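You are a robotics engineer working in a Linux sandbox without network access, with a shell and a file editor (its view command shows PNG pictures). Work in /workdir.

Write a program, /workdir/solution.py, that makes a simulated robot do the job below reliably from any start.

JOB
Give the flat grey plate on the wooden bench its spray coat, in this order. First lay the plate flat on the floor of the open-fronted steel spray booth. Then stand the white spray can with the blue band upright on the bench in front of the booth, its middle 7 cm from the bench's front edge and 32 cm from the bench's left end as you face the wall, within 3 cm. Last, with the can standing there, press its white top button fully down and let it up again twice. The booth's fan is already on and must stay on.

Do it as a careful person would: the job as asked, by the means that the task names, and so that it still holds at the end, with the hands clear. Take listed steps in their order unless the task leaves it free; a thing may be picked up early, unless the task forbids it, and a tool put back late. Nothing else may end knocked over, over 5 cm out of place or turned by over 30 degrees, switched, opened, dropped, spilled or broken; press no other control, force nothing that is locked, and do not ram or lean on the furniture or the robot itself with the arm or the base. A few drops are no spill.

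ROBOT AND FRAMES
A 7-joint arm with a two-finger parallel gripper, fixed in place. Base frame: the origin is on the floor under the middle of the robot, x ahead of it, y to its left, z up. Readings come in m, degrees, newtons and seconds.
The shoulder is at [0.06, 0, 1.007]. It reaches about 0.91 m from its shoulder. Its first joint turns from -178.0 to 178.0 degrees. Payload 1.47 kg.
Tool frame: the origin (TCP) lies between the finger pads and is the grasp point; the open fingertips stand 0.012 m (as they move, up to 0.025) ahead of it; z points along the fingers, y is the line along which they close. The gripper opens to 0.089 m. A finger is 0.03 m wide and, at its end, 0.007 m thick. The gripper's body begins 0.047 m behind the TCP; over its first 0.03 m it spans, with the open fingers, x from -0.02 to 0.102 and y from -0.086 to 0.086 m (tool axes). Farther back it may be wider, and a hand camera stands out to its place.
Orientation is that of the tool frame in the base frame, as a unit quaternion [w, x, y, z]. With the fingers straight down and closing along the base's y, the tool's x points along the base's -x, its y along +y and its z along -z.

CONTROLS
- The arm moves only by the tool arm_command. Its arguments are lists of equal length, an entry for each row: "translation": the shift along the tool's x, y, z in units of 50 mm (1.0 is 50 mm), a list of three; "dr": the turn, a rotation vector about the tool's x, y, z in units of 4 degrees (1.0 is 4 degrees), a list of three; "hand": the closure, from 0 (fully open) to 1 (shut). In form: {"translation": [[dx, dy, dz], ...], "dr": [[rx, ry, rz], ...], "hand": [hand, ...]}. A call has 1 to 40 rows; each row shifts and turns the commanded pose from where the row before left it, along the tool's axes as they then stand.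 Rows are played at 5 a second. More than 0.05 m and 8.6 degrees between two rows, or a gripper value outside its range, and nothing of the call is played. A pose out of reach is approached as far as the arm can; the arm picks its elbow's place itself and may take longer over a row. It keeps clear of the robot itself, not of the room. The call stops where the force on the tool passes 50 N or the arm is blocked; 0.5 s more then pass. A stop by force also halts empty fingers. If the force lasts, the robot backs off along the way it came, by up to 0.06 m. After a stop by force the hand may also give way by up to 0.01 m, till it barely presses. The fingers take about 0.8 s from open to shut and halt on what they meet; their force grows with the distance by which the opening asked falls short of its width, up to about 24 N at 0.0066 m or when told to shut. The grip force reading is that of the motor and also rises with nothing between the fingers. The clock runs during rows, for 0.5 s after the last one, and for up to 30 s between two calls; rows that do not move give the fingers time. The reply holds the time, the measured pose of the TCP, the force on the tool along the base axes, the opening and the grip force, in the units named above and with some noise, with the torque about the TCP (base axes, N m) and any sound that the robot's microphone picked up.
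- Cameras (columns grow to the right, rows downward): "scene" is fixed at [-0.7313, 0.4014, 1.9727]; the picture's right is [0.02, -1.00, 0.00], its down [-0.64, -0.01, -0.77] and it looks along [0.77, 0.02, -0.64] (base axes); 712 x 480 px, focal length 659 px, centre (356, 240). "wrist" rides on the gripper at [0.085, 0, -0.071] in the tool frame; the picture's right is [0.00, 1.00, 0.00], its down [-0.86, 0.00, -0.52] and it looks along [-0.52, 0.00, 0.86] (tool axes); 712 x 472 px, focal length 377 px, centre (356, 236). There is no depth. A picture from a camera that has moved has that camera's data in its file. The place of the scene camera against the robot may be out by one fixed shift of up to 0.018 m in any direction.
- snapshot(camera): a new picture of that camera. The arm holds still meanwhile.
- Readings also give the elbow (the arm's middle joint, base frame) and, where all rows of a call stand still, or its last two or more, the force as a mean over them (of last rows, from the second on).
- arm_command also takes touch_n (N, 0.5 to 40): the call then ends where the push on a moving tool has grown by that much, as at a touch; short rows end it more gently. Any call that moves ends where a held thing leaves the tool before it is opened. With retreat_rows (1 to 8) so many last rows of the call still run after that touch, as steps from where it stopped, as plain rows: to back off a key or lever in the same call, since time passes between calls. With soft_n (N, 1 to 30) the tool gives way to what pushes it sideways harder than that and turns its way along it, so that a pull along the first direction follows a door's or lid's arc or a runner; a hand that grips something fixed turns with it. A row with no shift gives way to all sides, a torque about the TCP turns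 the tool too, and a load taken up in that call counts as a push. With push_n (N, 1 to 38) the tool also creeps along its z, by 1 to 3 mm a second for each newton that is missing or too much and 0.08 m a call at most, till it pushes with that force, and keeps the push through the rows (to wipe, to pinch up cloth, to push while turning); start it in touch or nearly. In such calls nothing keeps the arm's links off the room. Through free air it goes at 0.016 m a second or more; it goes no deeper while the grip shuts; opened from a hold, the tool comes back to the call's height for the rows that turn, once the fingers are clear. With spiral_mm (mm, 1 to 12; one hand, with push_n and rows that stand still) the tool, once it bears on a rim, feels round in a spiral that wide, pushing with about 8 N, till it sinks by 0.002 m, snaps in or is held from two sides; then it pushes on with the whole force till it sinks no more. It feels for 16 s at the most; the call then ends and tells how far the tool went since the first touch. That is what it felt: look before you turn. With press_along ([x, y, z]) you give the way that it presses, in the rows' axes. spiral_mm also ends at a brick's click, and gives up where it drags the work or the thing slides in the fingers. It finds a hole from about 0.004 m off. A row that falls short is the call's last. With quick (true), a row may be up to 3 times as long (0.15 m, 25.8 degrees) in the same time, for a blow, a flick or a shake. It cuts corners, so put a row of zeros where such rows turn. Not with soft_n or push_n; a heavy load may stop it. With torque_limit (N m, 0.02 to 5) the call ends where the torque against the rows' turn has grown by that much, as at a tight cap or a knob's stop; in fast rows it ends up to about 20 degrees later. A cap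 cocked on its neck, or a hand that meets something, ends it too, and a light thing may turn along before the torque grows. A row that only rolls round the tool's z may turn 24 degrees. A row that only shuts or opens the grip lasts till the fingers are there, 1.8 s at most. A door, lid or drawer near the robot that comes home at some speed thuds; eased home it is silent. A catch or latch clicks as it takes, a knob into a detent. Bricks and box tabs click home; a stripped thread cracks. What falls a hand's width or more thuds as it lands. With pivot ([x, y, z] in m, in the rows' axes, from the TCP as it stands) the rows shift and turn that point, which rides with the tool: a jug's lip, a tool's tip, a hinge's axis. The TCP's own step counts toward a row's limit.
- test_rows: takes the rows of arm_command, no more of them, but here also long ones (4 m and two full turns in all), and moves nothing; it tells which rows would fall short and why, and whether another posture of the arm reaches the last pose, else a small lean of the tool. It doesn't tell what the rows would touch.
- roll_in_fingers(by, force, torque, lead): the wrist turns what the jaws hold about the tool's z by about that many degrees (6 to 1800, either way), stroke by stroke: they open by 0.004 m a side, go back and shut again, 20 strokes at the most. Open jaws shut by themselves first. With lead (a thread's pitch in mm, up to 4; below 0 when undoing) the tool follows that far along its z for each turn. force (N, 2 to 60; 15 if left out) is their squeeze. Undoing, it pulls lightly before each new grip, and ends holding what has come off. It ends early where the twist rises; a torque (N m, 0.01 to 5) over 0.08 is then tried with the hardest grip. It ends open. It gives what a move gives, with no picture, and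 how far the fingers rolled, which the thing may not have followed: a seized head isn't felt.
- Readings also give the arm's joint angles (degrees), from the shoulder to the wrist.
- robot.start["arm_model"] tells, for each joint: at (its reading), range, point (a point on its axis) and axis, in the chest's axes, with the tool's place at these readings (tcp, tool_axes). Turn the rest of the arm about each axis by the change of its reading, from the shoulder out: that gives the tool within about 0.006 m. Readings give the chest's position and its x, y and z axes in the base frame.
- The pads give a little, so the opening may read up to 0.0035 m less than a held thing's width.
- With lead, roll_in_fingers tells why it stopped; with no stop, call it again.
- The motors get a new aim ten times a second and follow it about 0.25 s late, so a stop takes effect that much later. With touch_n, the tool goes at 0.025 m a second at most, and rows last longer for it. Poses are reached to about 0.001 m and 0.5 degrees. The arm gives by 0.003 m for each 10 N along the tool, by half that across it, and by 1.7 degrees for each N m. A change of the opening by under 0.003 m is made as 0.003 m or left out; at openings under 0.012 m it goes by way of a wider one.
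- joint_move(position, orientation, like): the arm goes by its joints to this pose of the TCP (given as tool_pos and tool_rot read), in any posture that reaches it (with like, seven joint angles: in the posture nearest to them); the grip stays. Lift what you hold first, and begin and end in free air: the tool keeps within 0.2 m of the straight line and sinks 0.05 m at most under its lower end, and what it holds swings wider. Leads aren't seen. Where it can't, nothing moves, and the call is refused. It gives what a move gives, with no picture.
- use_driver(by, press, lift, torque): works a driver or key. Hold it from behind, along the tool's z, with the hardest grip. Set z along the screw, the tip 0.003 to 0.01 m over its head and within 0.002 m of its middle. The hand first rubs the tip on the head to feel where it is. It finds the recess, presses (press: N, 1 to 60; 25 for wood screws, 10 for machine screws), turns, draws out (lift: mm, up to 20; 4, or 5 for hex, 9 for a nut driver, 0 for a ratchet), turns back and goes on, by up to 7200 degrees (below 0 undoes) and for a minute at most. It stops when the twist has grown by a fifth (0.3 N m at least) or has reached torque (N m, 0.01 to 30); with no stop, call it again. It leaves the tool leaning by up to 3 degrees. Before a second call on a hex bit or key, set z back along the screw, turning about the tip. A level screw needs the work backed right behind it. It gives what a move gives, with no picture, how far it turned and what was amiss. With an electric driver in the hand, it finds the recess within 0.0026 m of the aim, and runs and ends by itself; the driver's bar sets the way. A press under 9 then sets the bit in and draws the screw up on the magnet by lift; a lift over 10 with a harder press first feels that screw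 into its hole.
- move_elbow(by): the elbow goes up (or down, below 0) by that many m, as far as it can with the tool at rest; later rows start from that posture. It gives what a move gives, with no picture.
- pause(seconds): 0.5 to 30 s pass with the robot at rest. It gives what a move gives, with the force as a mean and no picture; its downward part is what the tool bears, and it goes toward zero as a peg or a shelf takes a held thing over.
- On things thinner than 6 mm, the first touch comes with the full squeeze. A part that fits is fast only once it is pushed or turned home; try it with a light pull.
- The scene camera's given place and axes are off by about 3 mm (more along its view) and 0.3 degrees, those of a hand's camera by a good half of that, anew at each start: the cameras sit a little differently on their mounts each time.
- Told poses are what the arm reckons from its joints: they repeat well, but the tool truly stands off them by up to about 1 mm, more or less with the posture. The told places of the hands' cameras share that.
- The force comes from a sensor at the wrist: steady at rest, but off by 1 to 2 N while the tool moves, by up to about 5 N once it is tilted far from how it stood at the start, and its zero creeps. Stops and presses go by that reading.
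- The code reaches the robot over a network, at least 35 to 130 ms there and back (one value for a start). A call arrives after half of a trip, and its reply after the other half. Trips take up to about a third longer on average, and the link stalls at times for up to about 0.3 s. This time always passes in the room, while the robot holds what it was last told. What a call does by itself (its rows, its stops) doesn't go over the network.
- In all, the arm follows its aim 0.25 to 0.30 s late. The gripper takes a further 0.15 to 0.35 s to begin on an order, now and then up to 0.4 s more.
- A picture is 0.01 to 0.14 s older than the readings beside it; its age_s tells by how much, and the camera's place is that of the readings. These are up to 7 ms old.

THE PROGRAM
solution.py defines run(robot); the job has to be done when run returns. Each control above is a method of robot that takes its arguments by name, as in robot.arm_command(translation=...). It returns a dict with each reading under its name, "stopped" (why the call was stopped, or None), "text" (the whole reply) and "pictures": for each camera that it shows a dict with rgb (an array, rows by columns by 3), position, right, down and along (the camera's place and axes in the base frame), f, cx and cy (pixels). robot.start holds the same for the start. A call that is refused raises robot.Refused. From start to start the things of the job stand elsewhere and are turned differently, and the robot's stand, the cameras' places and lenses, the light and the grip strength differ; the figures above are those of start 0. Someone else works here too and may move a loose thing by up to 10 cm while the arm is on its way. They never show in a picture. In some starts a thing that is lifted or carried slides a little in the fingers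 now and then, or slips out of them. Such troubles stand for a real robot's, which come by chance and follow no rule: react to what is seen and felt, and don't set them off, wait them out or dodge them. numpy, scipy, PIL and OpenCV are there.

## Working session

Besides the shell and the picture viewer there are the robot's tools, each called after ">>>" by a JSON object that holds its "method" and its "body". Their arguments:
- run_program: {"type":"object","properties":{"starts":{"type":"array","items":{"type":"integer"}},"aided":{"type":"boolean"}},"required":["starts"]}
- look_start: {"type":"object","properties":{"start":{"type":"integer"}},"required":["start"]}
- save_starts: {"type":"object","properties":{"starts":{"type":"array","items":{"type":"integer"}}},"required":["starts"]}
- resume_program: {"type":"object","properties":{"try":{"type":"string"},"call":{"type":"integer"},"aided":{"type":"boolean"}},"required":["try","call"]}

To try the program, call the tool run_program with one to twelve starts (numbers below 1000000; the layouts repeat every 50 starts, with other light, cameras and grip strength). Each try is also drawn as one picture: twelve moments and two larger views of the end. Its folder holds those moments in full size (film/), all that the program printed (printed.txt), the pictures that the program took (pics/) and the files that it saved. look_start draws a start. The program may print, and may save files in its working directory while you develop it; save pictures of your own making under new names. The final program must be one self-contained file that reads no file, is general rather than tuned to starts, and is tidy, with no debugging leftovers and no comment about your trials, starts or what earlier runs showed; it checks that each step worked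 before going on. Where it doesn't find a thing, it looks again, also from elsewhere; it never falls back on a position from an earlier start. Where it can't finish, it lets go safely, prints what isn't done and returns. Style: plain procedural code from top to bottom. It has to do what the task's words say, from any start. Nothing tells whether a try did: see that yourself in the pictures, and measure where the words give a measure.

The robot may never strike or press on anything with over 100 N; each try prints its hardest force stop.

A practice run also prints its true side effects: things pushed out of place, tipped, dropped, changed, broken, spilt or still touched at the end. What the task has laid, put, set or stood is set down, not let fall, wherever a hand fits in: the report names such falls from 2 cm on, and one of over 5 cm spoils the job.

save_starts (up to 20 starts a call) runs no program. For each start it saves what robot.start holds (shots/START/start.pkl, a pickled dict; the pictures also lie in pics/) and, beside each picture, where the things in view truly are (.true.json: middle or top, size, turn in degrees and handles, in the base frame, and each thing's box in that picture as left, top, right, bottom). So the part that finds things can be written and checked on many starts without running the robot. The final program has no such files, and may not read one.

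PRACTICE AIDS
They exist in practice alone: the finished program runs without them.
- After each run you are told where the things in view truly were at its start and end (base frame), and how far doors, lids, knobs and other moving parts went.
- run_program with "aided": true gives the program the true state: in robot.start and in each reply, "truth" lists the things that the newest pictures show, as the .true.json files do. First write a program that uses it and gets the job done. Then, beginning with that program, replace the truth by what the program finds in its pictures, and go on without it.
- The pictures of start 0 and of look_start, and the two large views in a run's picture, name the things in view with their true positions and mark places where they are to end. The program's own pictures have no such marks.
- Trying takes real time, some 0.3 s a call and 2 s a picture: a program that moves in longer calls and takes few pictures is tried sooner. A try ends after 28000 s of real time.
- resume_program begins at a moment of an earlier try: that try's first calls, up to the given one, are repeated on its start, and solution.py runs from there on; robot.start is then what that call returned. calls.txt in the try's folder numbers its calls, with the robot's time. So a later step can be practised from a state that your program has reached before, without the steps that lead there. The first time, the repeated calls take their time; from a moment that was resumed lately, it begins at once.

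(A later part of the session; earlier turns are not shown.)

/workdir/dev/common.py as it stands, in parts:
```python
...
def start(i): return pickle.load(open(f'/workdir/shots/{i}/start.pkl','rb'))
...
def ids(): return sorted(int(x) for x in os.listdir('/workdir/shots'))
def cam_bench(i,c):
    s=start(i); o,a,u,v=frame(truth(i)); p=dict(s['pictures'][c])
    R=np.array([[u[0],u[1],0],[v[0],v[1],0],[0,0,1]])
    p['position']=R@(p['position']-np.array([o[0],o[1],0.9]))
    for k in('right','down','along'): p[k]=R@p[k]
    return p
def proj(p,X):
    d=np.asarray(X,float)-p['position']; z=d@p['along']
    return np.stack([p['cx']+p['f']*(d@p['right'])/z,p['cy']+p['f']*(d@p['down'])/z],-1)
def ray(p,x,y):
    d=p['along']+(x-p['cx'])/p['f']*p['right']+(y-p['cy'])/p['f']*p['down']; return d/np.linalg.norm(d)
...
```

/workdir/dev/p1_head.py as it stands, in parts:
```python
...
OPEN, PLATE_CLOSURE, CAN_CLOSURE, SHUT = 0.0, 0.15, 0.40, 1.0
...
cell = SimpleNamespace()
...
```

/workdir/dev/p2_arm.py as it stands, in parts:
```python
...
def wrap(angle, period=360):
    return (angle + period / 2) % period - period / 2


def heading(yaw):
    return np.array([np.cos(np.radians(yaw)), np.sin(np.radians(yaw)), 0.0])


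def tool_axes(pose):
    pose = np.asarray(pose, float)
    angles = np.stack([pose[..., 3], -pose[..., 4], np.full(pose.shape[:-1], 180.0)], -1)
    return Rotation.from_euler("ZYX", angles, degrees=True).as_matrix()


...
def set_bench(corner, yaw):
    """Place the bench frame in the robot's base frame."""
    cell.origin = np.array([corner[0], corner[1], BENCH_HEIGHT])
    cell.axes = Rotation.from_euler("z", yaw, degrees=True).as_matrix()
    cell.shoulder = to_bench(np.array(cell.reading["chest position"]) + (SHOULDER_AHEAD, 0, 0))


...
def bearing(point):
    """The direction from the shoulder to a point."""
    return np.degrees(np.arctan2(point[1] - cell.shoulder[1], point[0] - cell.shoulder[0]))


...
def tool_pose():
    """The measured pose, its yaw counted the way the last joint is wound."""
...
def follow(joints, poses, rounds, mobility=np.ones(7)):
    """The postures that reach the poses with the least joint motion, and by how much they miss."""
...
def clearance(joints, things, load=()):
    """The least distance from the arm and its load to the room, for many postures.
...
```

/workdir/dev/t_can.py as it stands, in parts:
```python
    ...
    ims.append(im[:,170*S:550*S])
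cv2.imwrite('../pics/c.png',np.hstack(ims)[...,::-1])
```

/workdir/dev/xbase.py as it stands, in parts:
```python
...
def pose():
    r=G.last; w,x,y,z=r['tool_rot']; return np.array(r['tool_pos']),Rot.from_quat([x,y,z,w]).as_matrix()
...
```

View /workdir/pics/c.png

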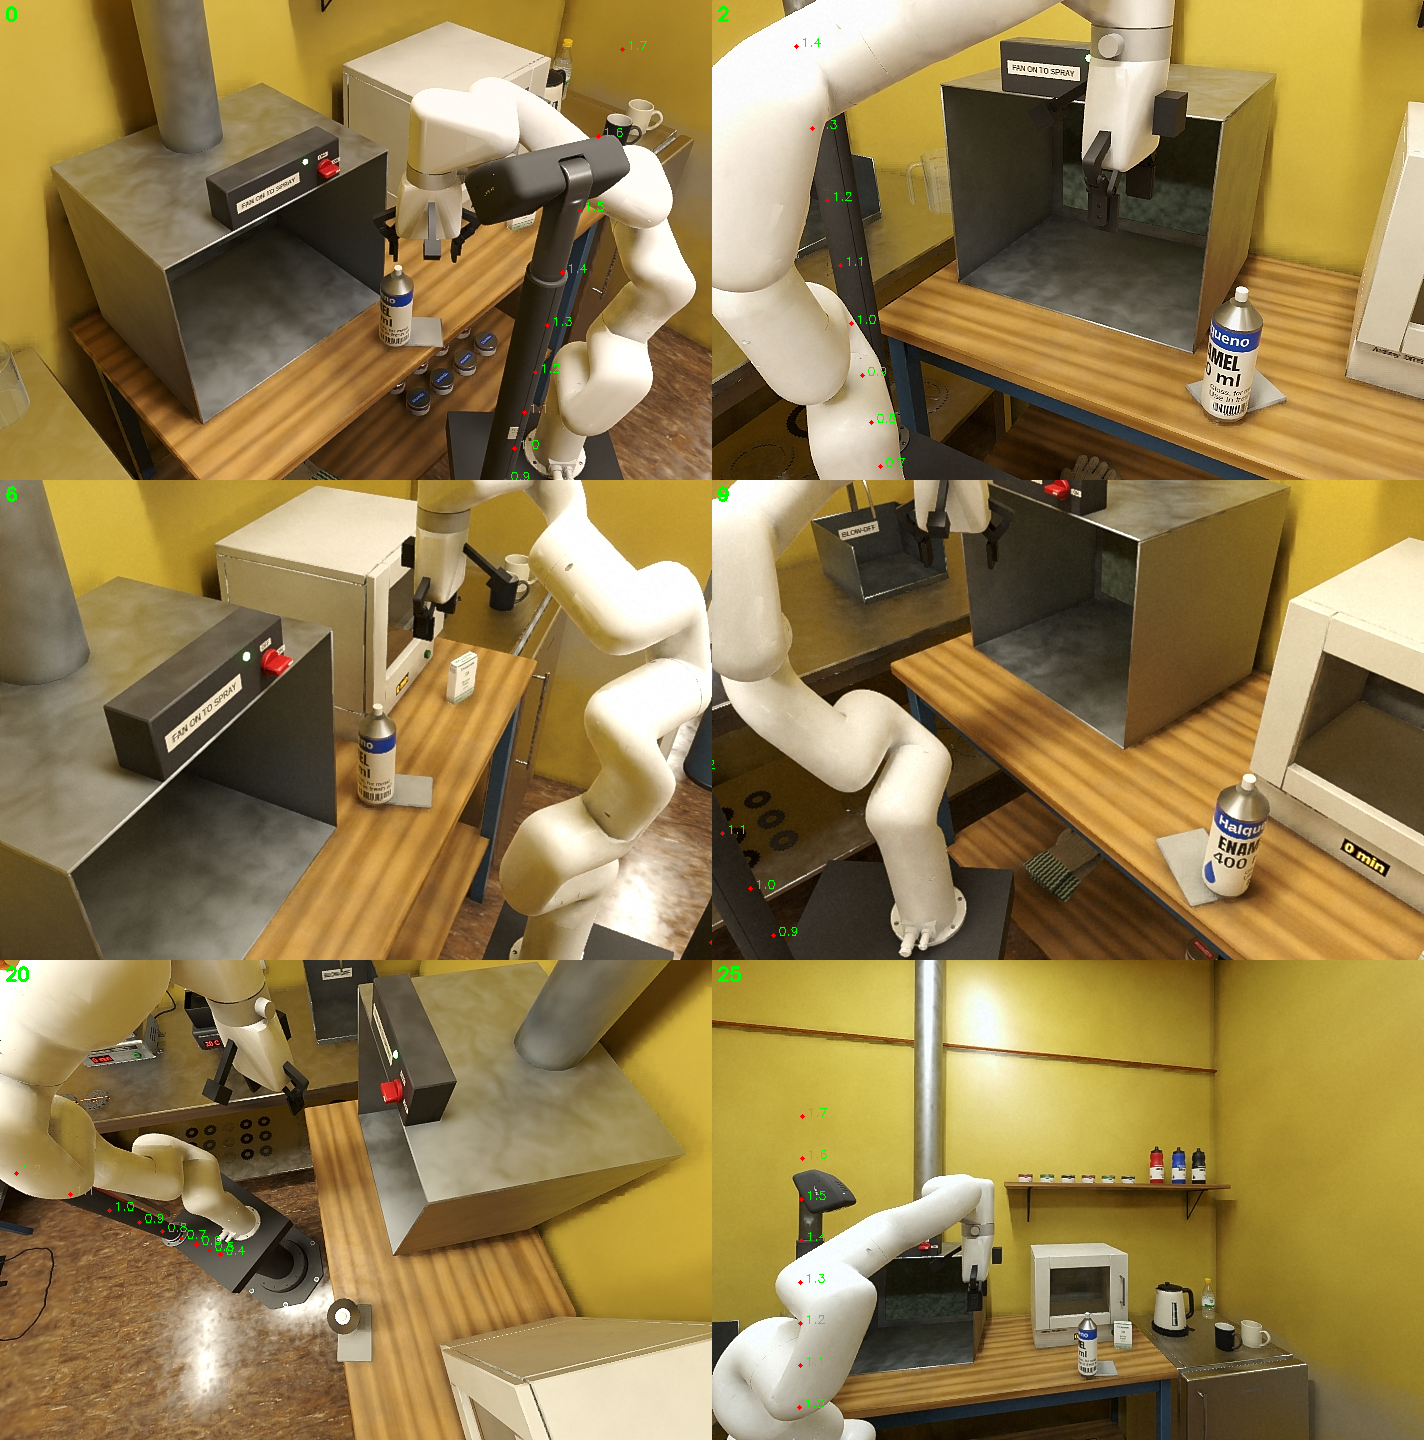

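View /workdir/runs/004_start15/film.png

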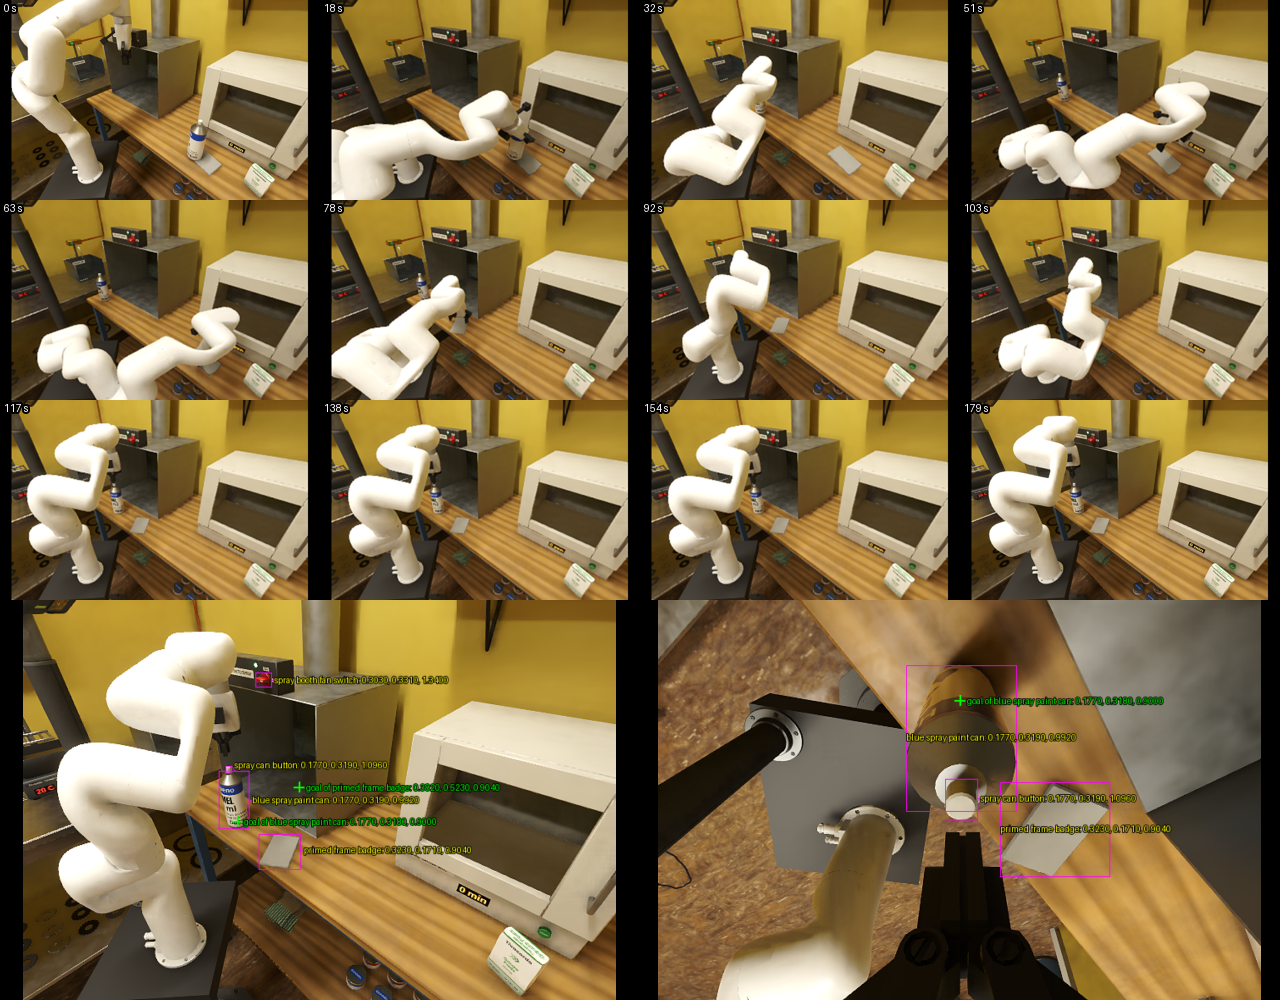

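```bash
cd /workdir/dev; python - <<'E'
from common import *
import cv2
L=pickle.load(open('../runs/004_start15/log.pkl','rb'))
p=L[0][2]['pictures']['wrist']
for px in((317,373),(460,400)):
    d=ray(p,*px)
    for z in (0.74,0.75): print(p['position']+d*(z-p['position'][2])/d[2])
print(proj(p,[0.06,0,0.74]))
ims=[]
for i in ids():
    s=start(i); p=s['pictures']['scene']; im=p['rgb'].copy()
    q=proj(p,[-0.10,0.17,1.5])
    if (np.array([-0.1,0.17,1.5])-p['position'])@p['along']>0 and 0<q[0]<712 and 0<q[1]<480:
        print(i,p['position'],q)
        x,y=np.int32(q); im=np.pad(im,((150,150),(150,150),(0,0)))[y+30:y+330,x:x+300].copy()
        cv2.circle(im,(150,120),2,(255,0,0),-1); cv2.putText(im,f'{i} {x-150},{y-120}',(5,20),0,0.5,(0,255,0),1); ims.append(im)
while len(ims)%4: ims.append(ims[0]*0)
cv2.imwrite('../pics/c.png',np.vstack([np.hstack(ims[k:k+4]) for k in range(0,len(ims),4)])[...,::-1])
E
```

```text
[-0.1005  0.1688  0.74  ]
[-0.0968  0.1722  0.75  ]
[ 0.0654 -0.0055  0.74  ]
[0.0663 0.0009 0.75  ]
[455.3769 399.2319]
0 [-0.7313  0.4014  1.9727] [562.2471 209.7885]
11 [ 0.2371 -0.8365  1.9531] [82.438  22.6514]
17 [-0.8013  0.579   1.819 ] [558.9984 123.7335]
18 [-0.5561  0.5122  1.609 ] [659.4946  25.559 ]
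19 [-0.4933  0.6421  1.6586] [667.3644  63.1704]
21 [ 0.7066 -0.4481  2.1385] [55.5612  8.2924]
23 [-0.1714  0.9518  1.8966] [666.6849 181.6343]
25 [ 0.4035 -0.6323  1.4922] [ 95.7594 239.5001]
29 [ 0.0743 -0.9834  1.467 ] [128.7201  33.1943]
```

View /workdir/pics/c.png

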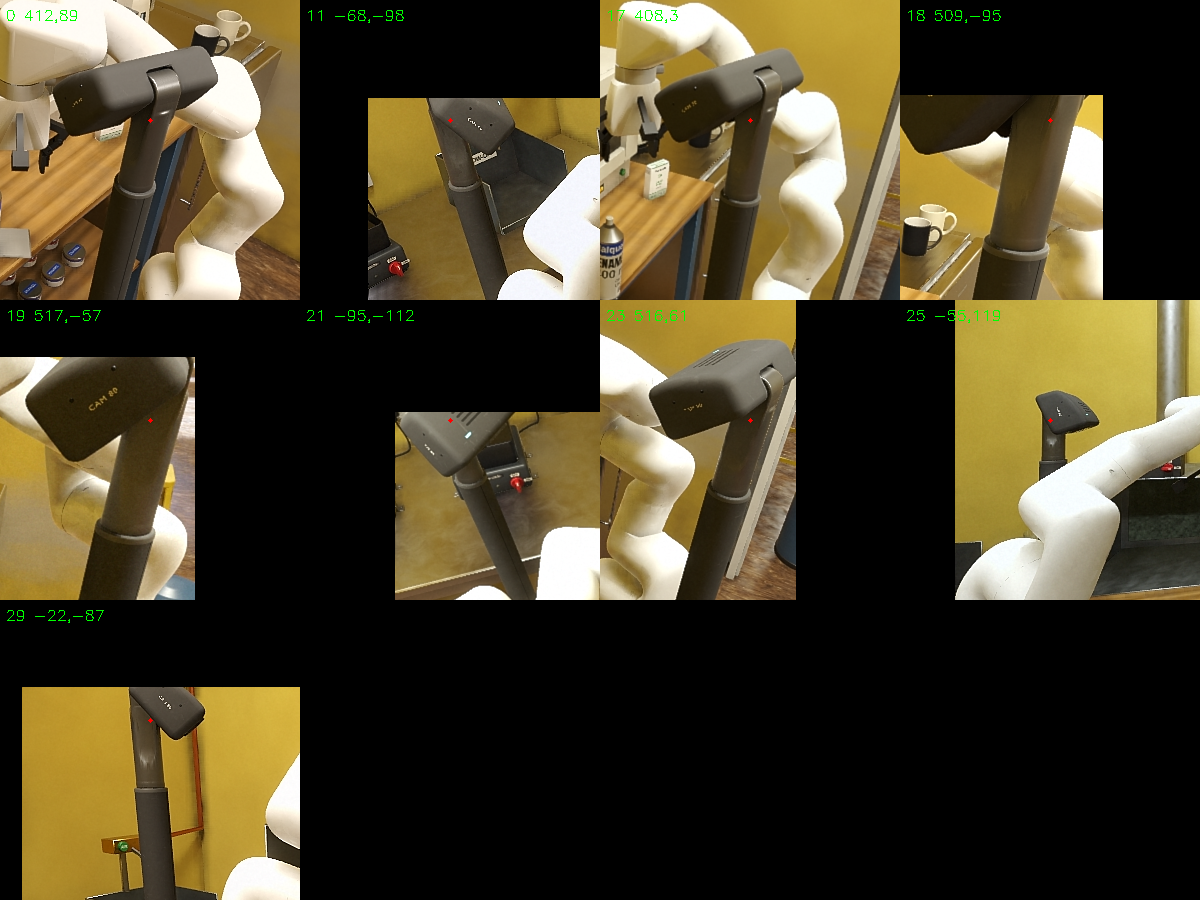

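```bash
cd /workdir/dev; cat > x_jm.py <<'E'
np.set_printoptions(precision=4,suppress=True,linewidth=200)
def ik(pose,j3=0,seed=None):
    poses=np.array([pose],float)
    if seed is None:
        wrists = poses[:, :3] - 0.25 * tool_axes(poses)[:, :, 2]
        out = bearing(wrists.T); out = bearing(poses.T) + wrap(out - bearing(poses.T))
        joints = np.tile([0.0, -10, j3, 110, 0, 80, 0], (1, 1))
        joints[:, 0] = wrap(out + np.degrees(np.arctan2(cell.axes[1, 0], cell.axes[0, 0])))
        joints[:, 6] = out - poses[:, 3]
    else:
        joints=np.array([seed],float); joints[0,2]=j3
    J,m=follow(joints,poses,30,np.array([1,1,0,1,1,1,1])); return J[0],m[0]
def jm(tag,pose,j3=0,seed=None):
    J,m=ik(pose,j3,seed); q=Rotation.from_matrix(cell.axes@tool_axes(pose)).as_quat(); t=cell.reading['clock']
    try:
        cell.reading=r=cell.robot.joint_move(position=(cell.origin+cell.axes@pose[:3]).tolist(),orientation=[q[3],*q[:3]],like=J.tolist())
        print(tag,'dt %.1f'%(r['clock']-t),tool_pose(),'\n   want',J.round(1),'miss %.4f'%m,'clear %.3f'%clearance(J[None],[])[0],'\n   got ',np.array(r['joint angles']),r['wrist_force'],r['stopped'],[l for l in r['text'].split('\n') if ':' not in l])
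    except cell.robot.Refused as e: print(tag,'REFUSED',e,J.round(1),'clear %.3f'%clearance(J[None],[])[0])
def run(robot):
    cell.robot,cell.reading,cell.hand=robot,robot.start,OPEN
    th={t['name']:t for t in robot.start['truth']}; b=th['spray booth floor']
    set_bench(np.array(b['top'])-0.32*heading(b['yaw'])-0.36*heading(b['yaw']+90),b['yaw'])
    A=np.array
    jm('survey',A([0.6,0,0.3,90,35])); print(cell.reading['text'])
    jm('swivel',A([0.6,0,0.3,90,35]),-10,cell.reading['joint angles'])
    jm('swivel',A([0.6,0,0.3,90,35]),-13,cell.reading['joint angles'])
    jm('gap',A([0.685,0.3,0.12,90,30]))
    jm('booth through wall',A([0.4,0.32,0.1,90,30]))
    jm('front',A([0.5,0.03,0.1,90,10]))
    jm('low',A([0.5,0.05,0.03,90,0]))
    jm('low hop',A([0.45,0.05,0.03,90,0]))
    jm('low hop',A([0.42,0.05,0.03,90,0]))
    jm('low hop',A([0.32,0.08,0.03,90,0]))
    jm('low hop',A([0.32,0.2,0.03,90,0]))
    jm('low hop',A([0.32,0.35,0.03,90,0]))
    jm('out',A([0.32,0.1,0.06,90,0]))
    jm('far right',A([0.95,0,0.3,70,35]))
    jm('near can',A([0.75,0.08,0.12,90,0]))
    jm('past can',A([1.0,0.05,0.12,90,0]))
E
cat p1_head.py p2_arm.py x_jm.py > ../solution.py
```

```text
(no output)
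```

>>> {"method": "run_program", "body": {"starts": [15], "aided": true}}

```text
start 15: the program ran to its end; ended at 22 s after 16 calls; force stops 10, the hardest at 80 N; side effects: paint can tipped; plasters was pushed out of place; picture: runs/006_start15/film.png
truly, at the start (base frame, m): primed frame badge middle [0.622, -0.072, 0.904], turned 121.0 degrees; spray booth floor top [0.382, 0.523, 0.904], turned -45.0 degrees; blue spray paint can middle [0.582, -0.05, 1.0], turned -149.0 degrees; paint bench top top [0.576, 0.251, 0.9], turned 45.0 degrees; spray can button middle [0.582, -0.05, 1.104], slid to -0.0 (shut 0.0, open 0.004); spray booth fan switch middle [0.303, 0.331, 1.34], turned to 90.0 degrees (shut 0.0, open 90.0)
truly, at the end (base frame, m): primed frame badge middle [0.622, -0.072, 0.904], turned 121.0 degrees; blue spray paint can middle [0.706, -0.155, 0.936], turned -112.0 degrees; spray can button middle [0.791, -0.214, 0.93], slid to -0.0 (shut 0.0, open 0.004); box of gauze pads middle [0.833, -0.197, 0.951], turned 117.0 degrees; drying cabinet door middle [0.775, -0.056, 1.133], turned to -0.0 degrees (shut 0.0, open 110.0)
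truly, parts that move: spray can button slides from 0 (shut) to 4 (open) mm: -0 at the start, -0 to -0 on the way, -0 at the end; spray booth fan switch turns from 0 (shut) to 90 (open) degrees: 90 at the start, 90 to 90 on the way, 90 at the end; drying cabinet door turns from 0 (shut) to 110 (open) degrees: 0 at the start, 0 to 0 on the way, -0 at the end; drying cabinet start key slides from 0 (shut) to 4 (open) mm: -0 at the start, -0 to -0 on the way, -0 at the end
er the stop); the commanded pose is now the measured one []
low hop dt 1.1 [ 0.6429  0.2259  0.1387 79.1909 20.1773] 
   want [ 53.3 -34.2   0.  153.9   0.   60.4   8.3] miss 0.0000 clear 0.063 
   got  [ 21.1  -9.1  -2.6 121.1  17.8  52.1 -23.1] [5.4, -2.4, 0.7] the force on the tool passed its limit at 67 N (the readings are from after the stop); the commanded pose is now the measured one []
low hop dt 1.1 [ 0.6379  0.2223  0.1385 77.3671 18.554 ] 
   want [ 69.1 -21.3   0.  144.4   0.   56.9  24.1] miss 0.0000 clear 0.063 
   got  [ 21.9  -9.   -4.  120.5  19.6  54.7 -21.9] [5.5, -3.7, -1.0] the force on the tool passed its limit at 67 N (the readings are from after the stop); the commanded pose is now the measured one []
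low hop dt 1.1 [ 0.6347  0.2221  0.1399 77.262  18.4303] 
   want [ 63.    0.5   0.  122.7   0.   56.8  18. ] miss 0.0000 clear 0.058 
   got  [ 21.8  -8.8  -4.3 120.1  21.6  55.8 -22.6] [3.0, -3.6, 0.1] the force on the tool passed its limit at 65 N (the readings are from after the stop); the commanded pose is now the measured one []
low hop dt 1.0 [ 0.6334  0.2305  0.1408 77.528  17.6828] 
   want [58.6 27.9  0.  85.5  0.  66.6 13.6] miss 0.0000 clear 0.007 
   got  [ 21.8  -7.1  -4.  117.9  21.7  56.9 -22.3] [1.3, -0.9, 1.0] the force on the tool passed its limit at 50 N (the readings are from after the stop); the commanded pose is now the measured one []
out dt 1.1 [ 0.629   0.2258  0.1416 73.1545 14.2389] 
   want [ 67.8 -19.5   0.  137.7   0.   61.7  22.8] miss 0.0000 clear 0.055 
   got  [ 27.9  -6.5 -10.5 116.5  22.2  60.5 -18. ] [6.4, -1.8, 0.6] the force on the tool passed its limit at 80 N (the readings are from after the stop); the commanded pose is now the measured one []
far right dt 1.5 [ 0.7621  0.1771  0.1853 82.2275 21.013 ] 
   want [-30.1  -2.9   0.   92.8  29.8  70.9 -60.2] miss 0.0000 clear 0.167 
   got  [ -5.5  -4.9   7.1 108.1  20.6  64.8 -41.2] [0.9, 2.1, -2.3] the force on the tool passed its limit at 60 N (the readings are from after the stop); the commanded pose is now the measured one []
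near can dt 1.4 [ 0.75    0.0795  0.1201 90.1347  0.3434] 
   want [  2.8  -9.5   0.  118.4   0.   71.1 -42.2] miss 0.0000 clear 0.043 
   got  [  2.4  -9.6   0.3 118.6   0.4  71.  -42.6] [0.5, 0.1, 0.4] None []
past can dt 2.5 [ 0.9996  0.0509  0.1199 90.1341 -0.0439] 
   want [-16.9  28.    0.   70.6  -0.   81.4 -61.9] miss 0.0000 clear 0.055 
   got  [-16.6  27.9  -0.3  70.8   0.1  81.2 -61.9] [0.5, -0.1, -0.1] None []
```

```bash
cd /workdir; head -40 runs/006_start15/printed.txt | cut -c1-220
```

```text
survey dt 2.4 [ 0.6002 -0.0001  0.2998 90.0182 35.2527] 
   want [ -8.7 -56.3   0.  131.6  27.8  83.1 -51.8] miss 0.0000 clear 0.058 
   got  [ -8.7 -56.4  -0.1 131.8  27.9  82.9 -51.9] [0.3, 0.1, 0.1] None []
clock: 2.4
tool_pos: [0.3255, 0.0703, 1.1998]
tool_rot: [-0.115, 0.88, 0.365, 0.28]
wrist_force: [0.3, 0.1, 0.1]
moment: [-0.01, 0.02, 0.01]
finger_gap: 0.0888
finger_force: 0.1
joint angles: [-8.7, -56.4, -0.1, 131.8, 27.9, 82.9, -51.9]
elbow: [-0.153, 0.0321, 1.2131]
chest position: [-0.0001, 0.0, 1.0072]
chest axes: [[1.0, 0.0, 0.0], [0.0, 1.0, 0.0], [0.0, 0.0, 1.0]]
swivel dt 1.4 [ 0.5999 -0.0006  0.3    89.7275 34.9717] 
   want [ 17.  -58.5 -10.  133.   11.3  76.2 -35.3] miss 0.0000 clear 0.130 
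   got  [ 16.9 -58.6  -9.8 133.   11.1  76.2 -35. ] [0.3, 0.1, 0.1] None []
swivel dt 0.9 [ 0.5999 -0.0006  0.3001 89.9712 34.9771] 
   want [ 25.  -60.  -13.  133.2   5.5  75.2 -29.7] miss 0.0000 clear 0.130 
   got  [ 24.  -59.8 -12.6 133.1   6.2  75.4 -30.4] [0.2, 0.0, 0.1] None []
gap dt 2.1 [ 0.6845  0.3005  0.1195 90.0608 29.8035] 
   want [ 19.4   2.4   0.  115.7  21.4  36.3 -40. ] miss 0.0000 clear -0.010 
   got  [ 21.    2.6  -1.6 115.4  21.5  36.8 -40.1] [0.3, 0.1, -0.1] None []
booth through wall dt 1.1 [ 0.6558  0.3082  0.1163 90.0784 29.076 ] 
   want [ 51.9  -1.6   0.  125.1  -7.7  26.8  12.9] miss 0.0000 clear 0.024 
   got  [ 22.8   2.1   0.  116.4  19.1  35.9 -35.1] [0.8, -1.9, 0.4] the force on the tool passed its limit at 50 N (the readings are from after the stop); the commanded pose is now the measured one []
front dt 1.3 [ 0.654   0.2706  0.1326 87.3777 26.9677] 
   want [ 35.6 -51.9   0.  154.5   1.8  67.5  -9.9] miss 0.0000 clear 0.075 
   got  [ 21.9  -4.1  -1.2 119.7  18.8  41.7 -32.4] [6.8, -2.9, -1.6] the force on the tool passed its limit at 66 N (the readings are from after the stop); the commanded pose is now the measured one []
low dt 1.1 [ 0.6487  0.2414  0.1324 83.8485 23.079 ] 
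   want [ 37.5 -34.4   0.  153.9   0.   60.4  -7.5] miss 0.0000 clear 0.052 
   got  [ 21.   -7.3  -1.9 121.2  18.2  47.5 -28.5] [7.6, -2.7, -1.0] the force on the tool passed its limit at 78 N (the readings are from after the stop); the commanded pose is now the measured one []
low hop dt 1.0 [ 0.6446  0.2339  0.1368 82.1677 21.9996] 
   want [ 47.4 -34.9   0.  154.3   0.   60.6   2.4] miss 0.0000 clear 0.063 
   got  [ 20.7  -8.5  -1.8 121.3  18.1  49.7 -26.4] [3.3, -1.1, 1.2] the force on the tool passed its limit at 53 N (the readings are from after the stop); the commanded pose is now the measured one []
low hop dt 1.1 [ 0.6429  0.2259  0.1387 79.1909 20.1773] 
   want [ 53.3 -34.2   0.  153.9   0.   60.4   8.3] miss 0.0000 clear 0.063 
   got  [ 21.1  -9.1  -2.6 121.1  17.8  52.1 -23.1] [5.4, -2.4, 0.7] the force on the tool passed its limit at 67 N (the readings are from after the stop); the commanded pose is now the measured one []
low hop dt 1.1 [ 0.6379  0.2223  0.1385 77.3671 18.554 ] 
   want [ 69.1 -21.3   0.  144.4   0.   56.9  24.1] miss 0.0000 clear 0.063 
```

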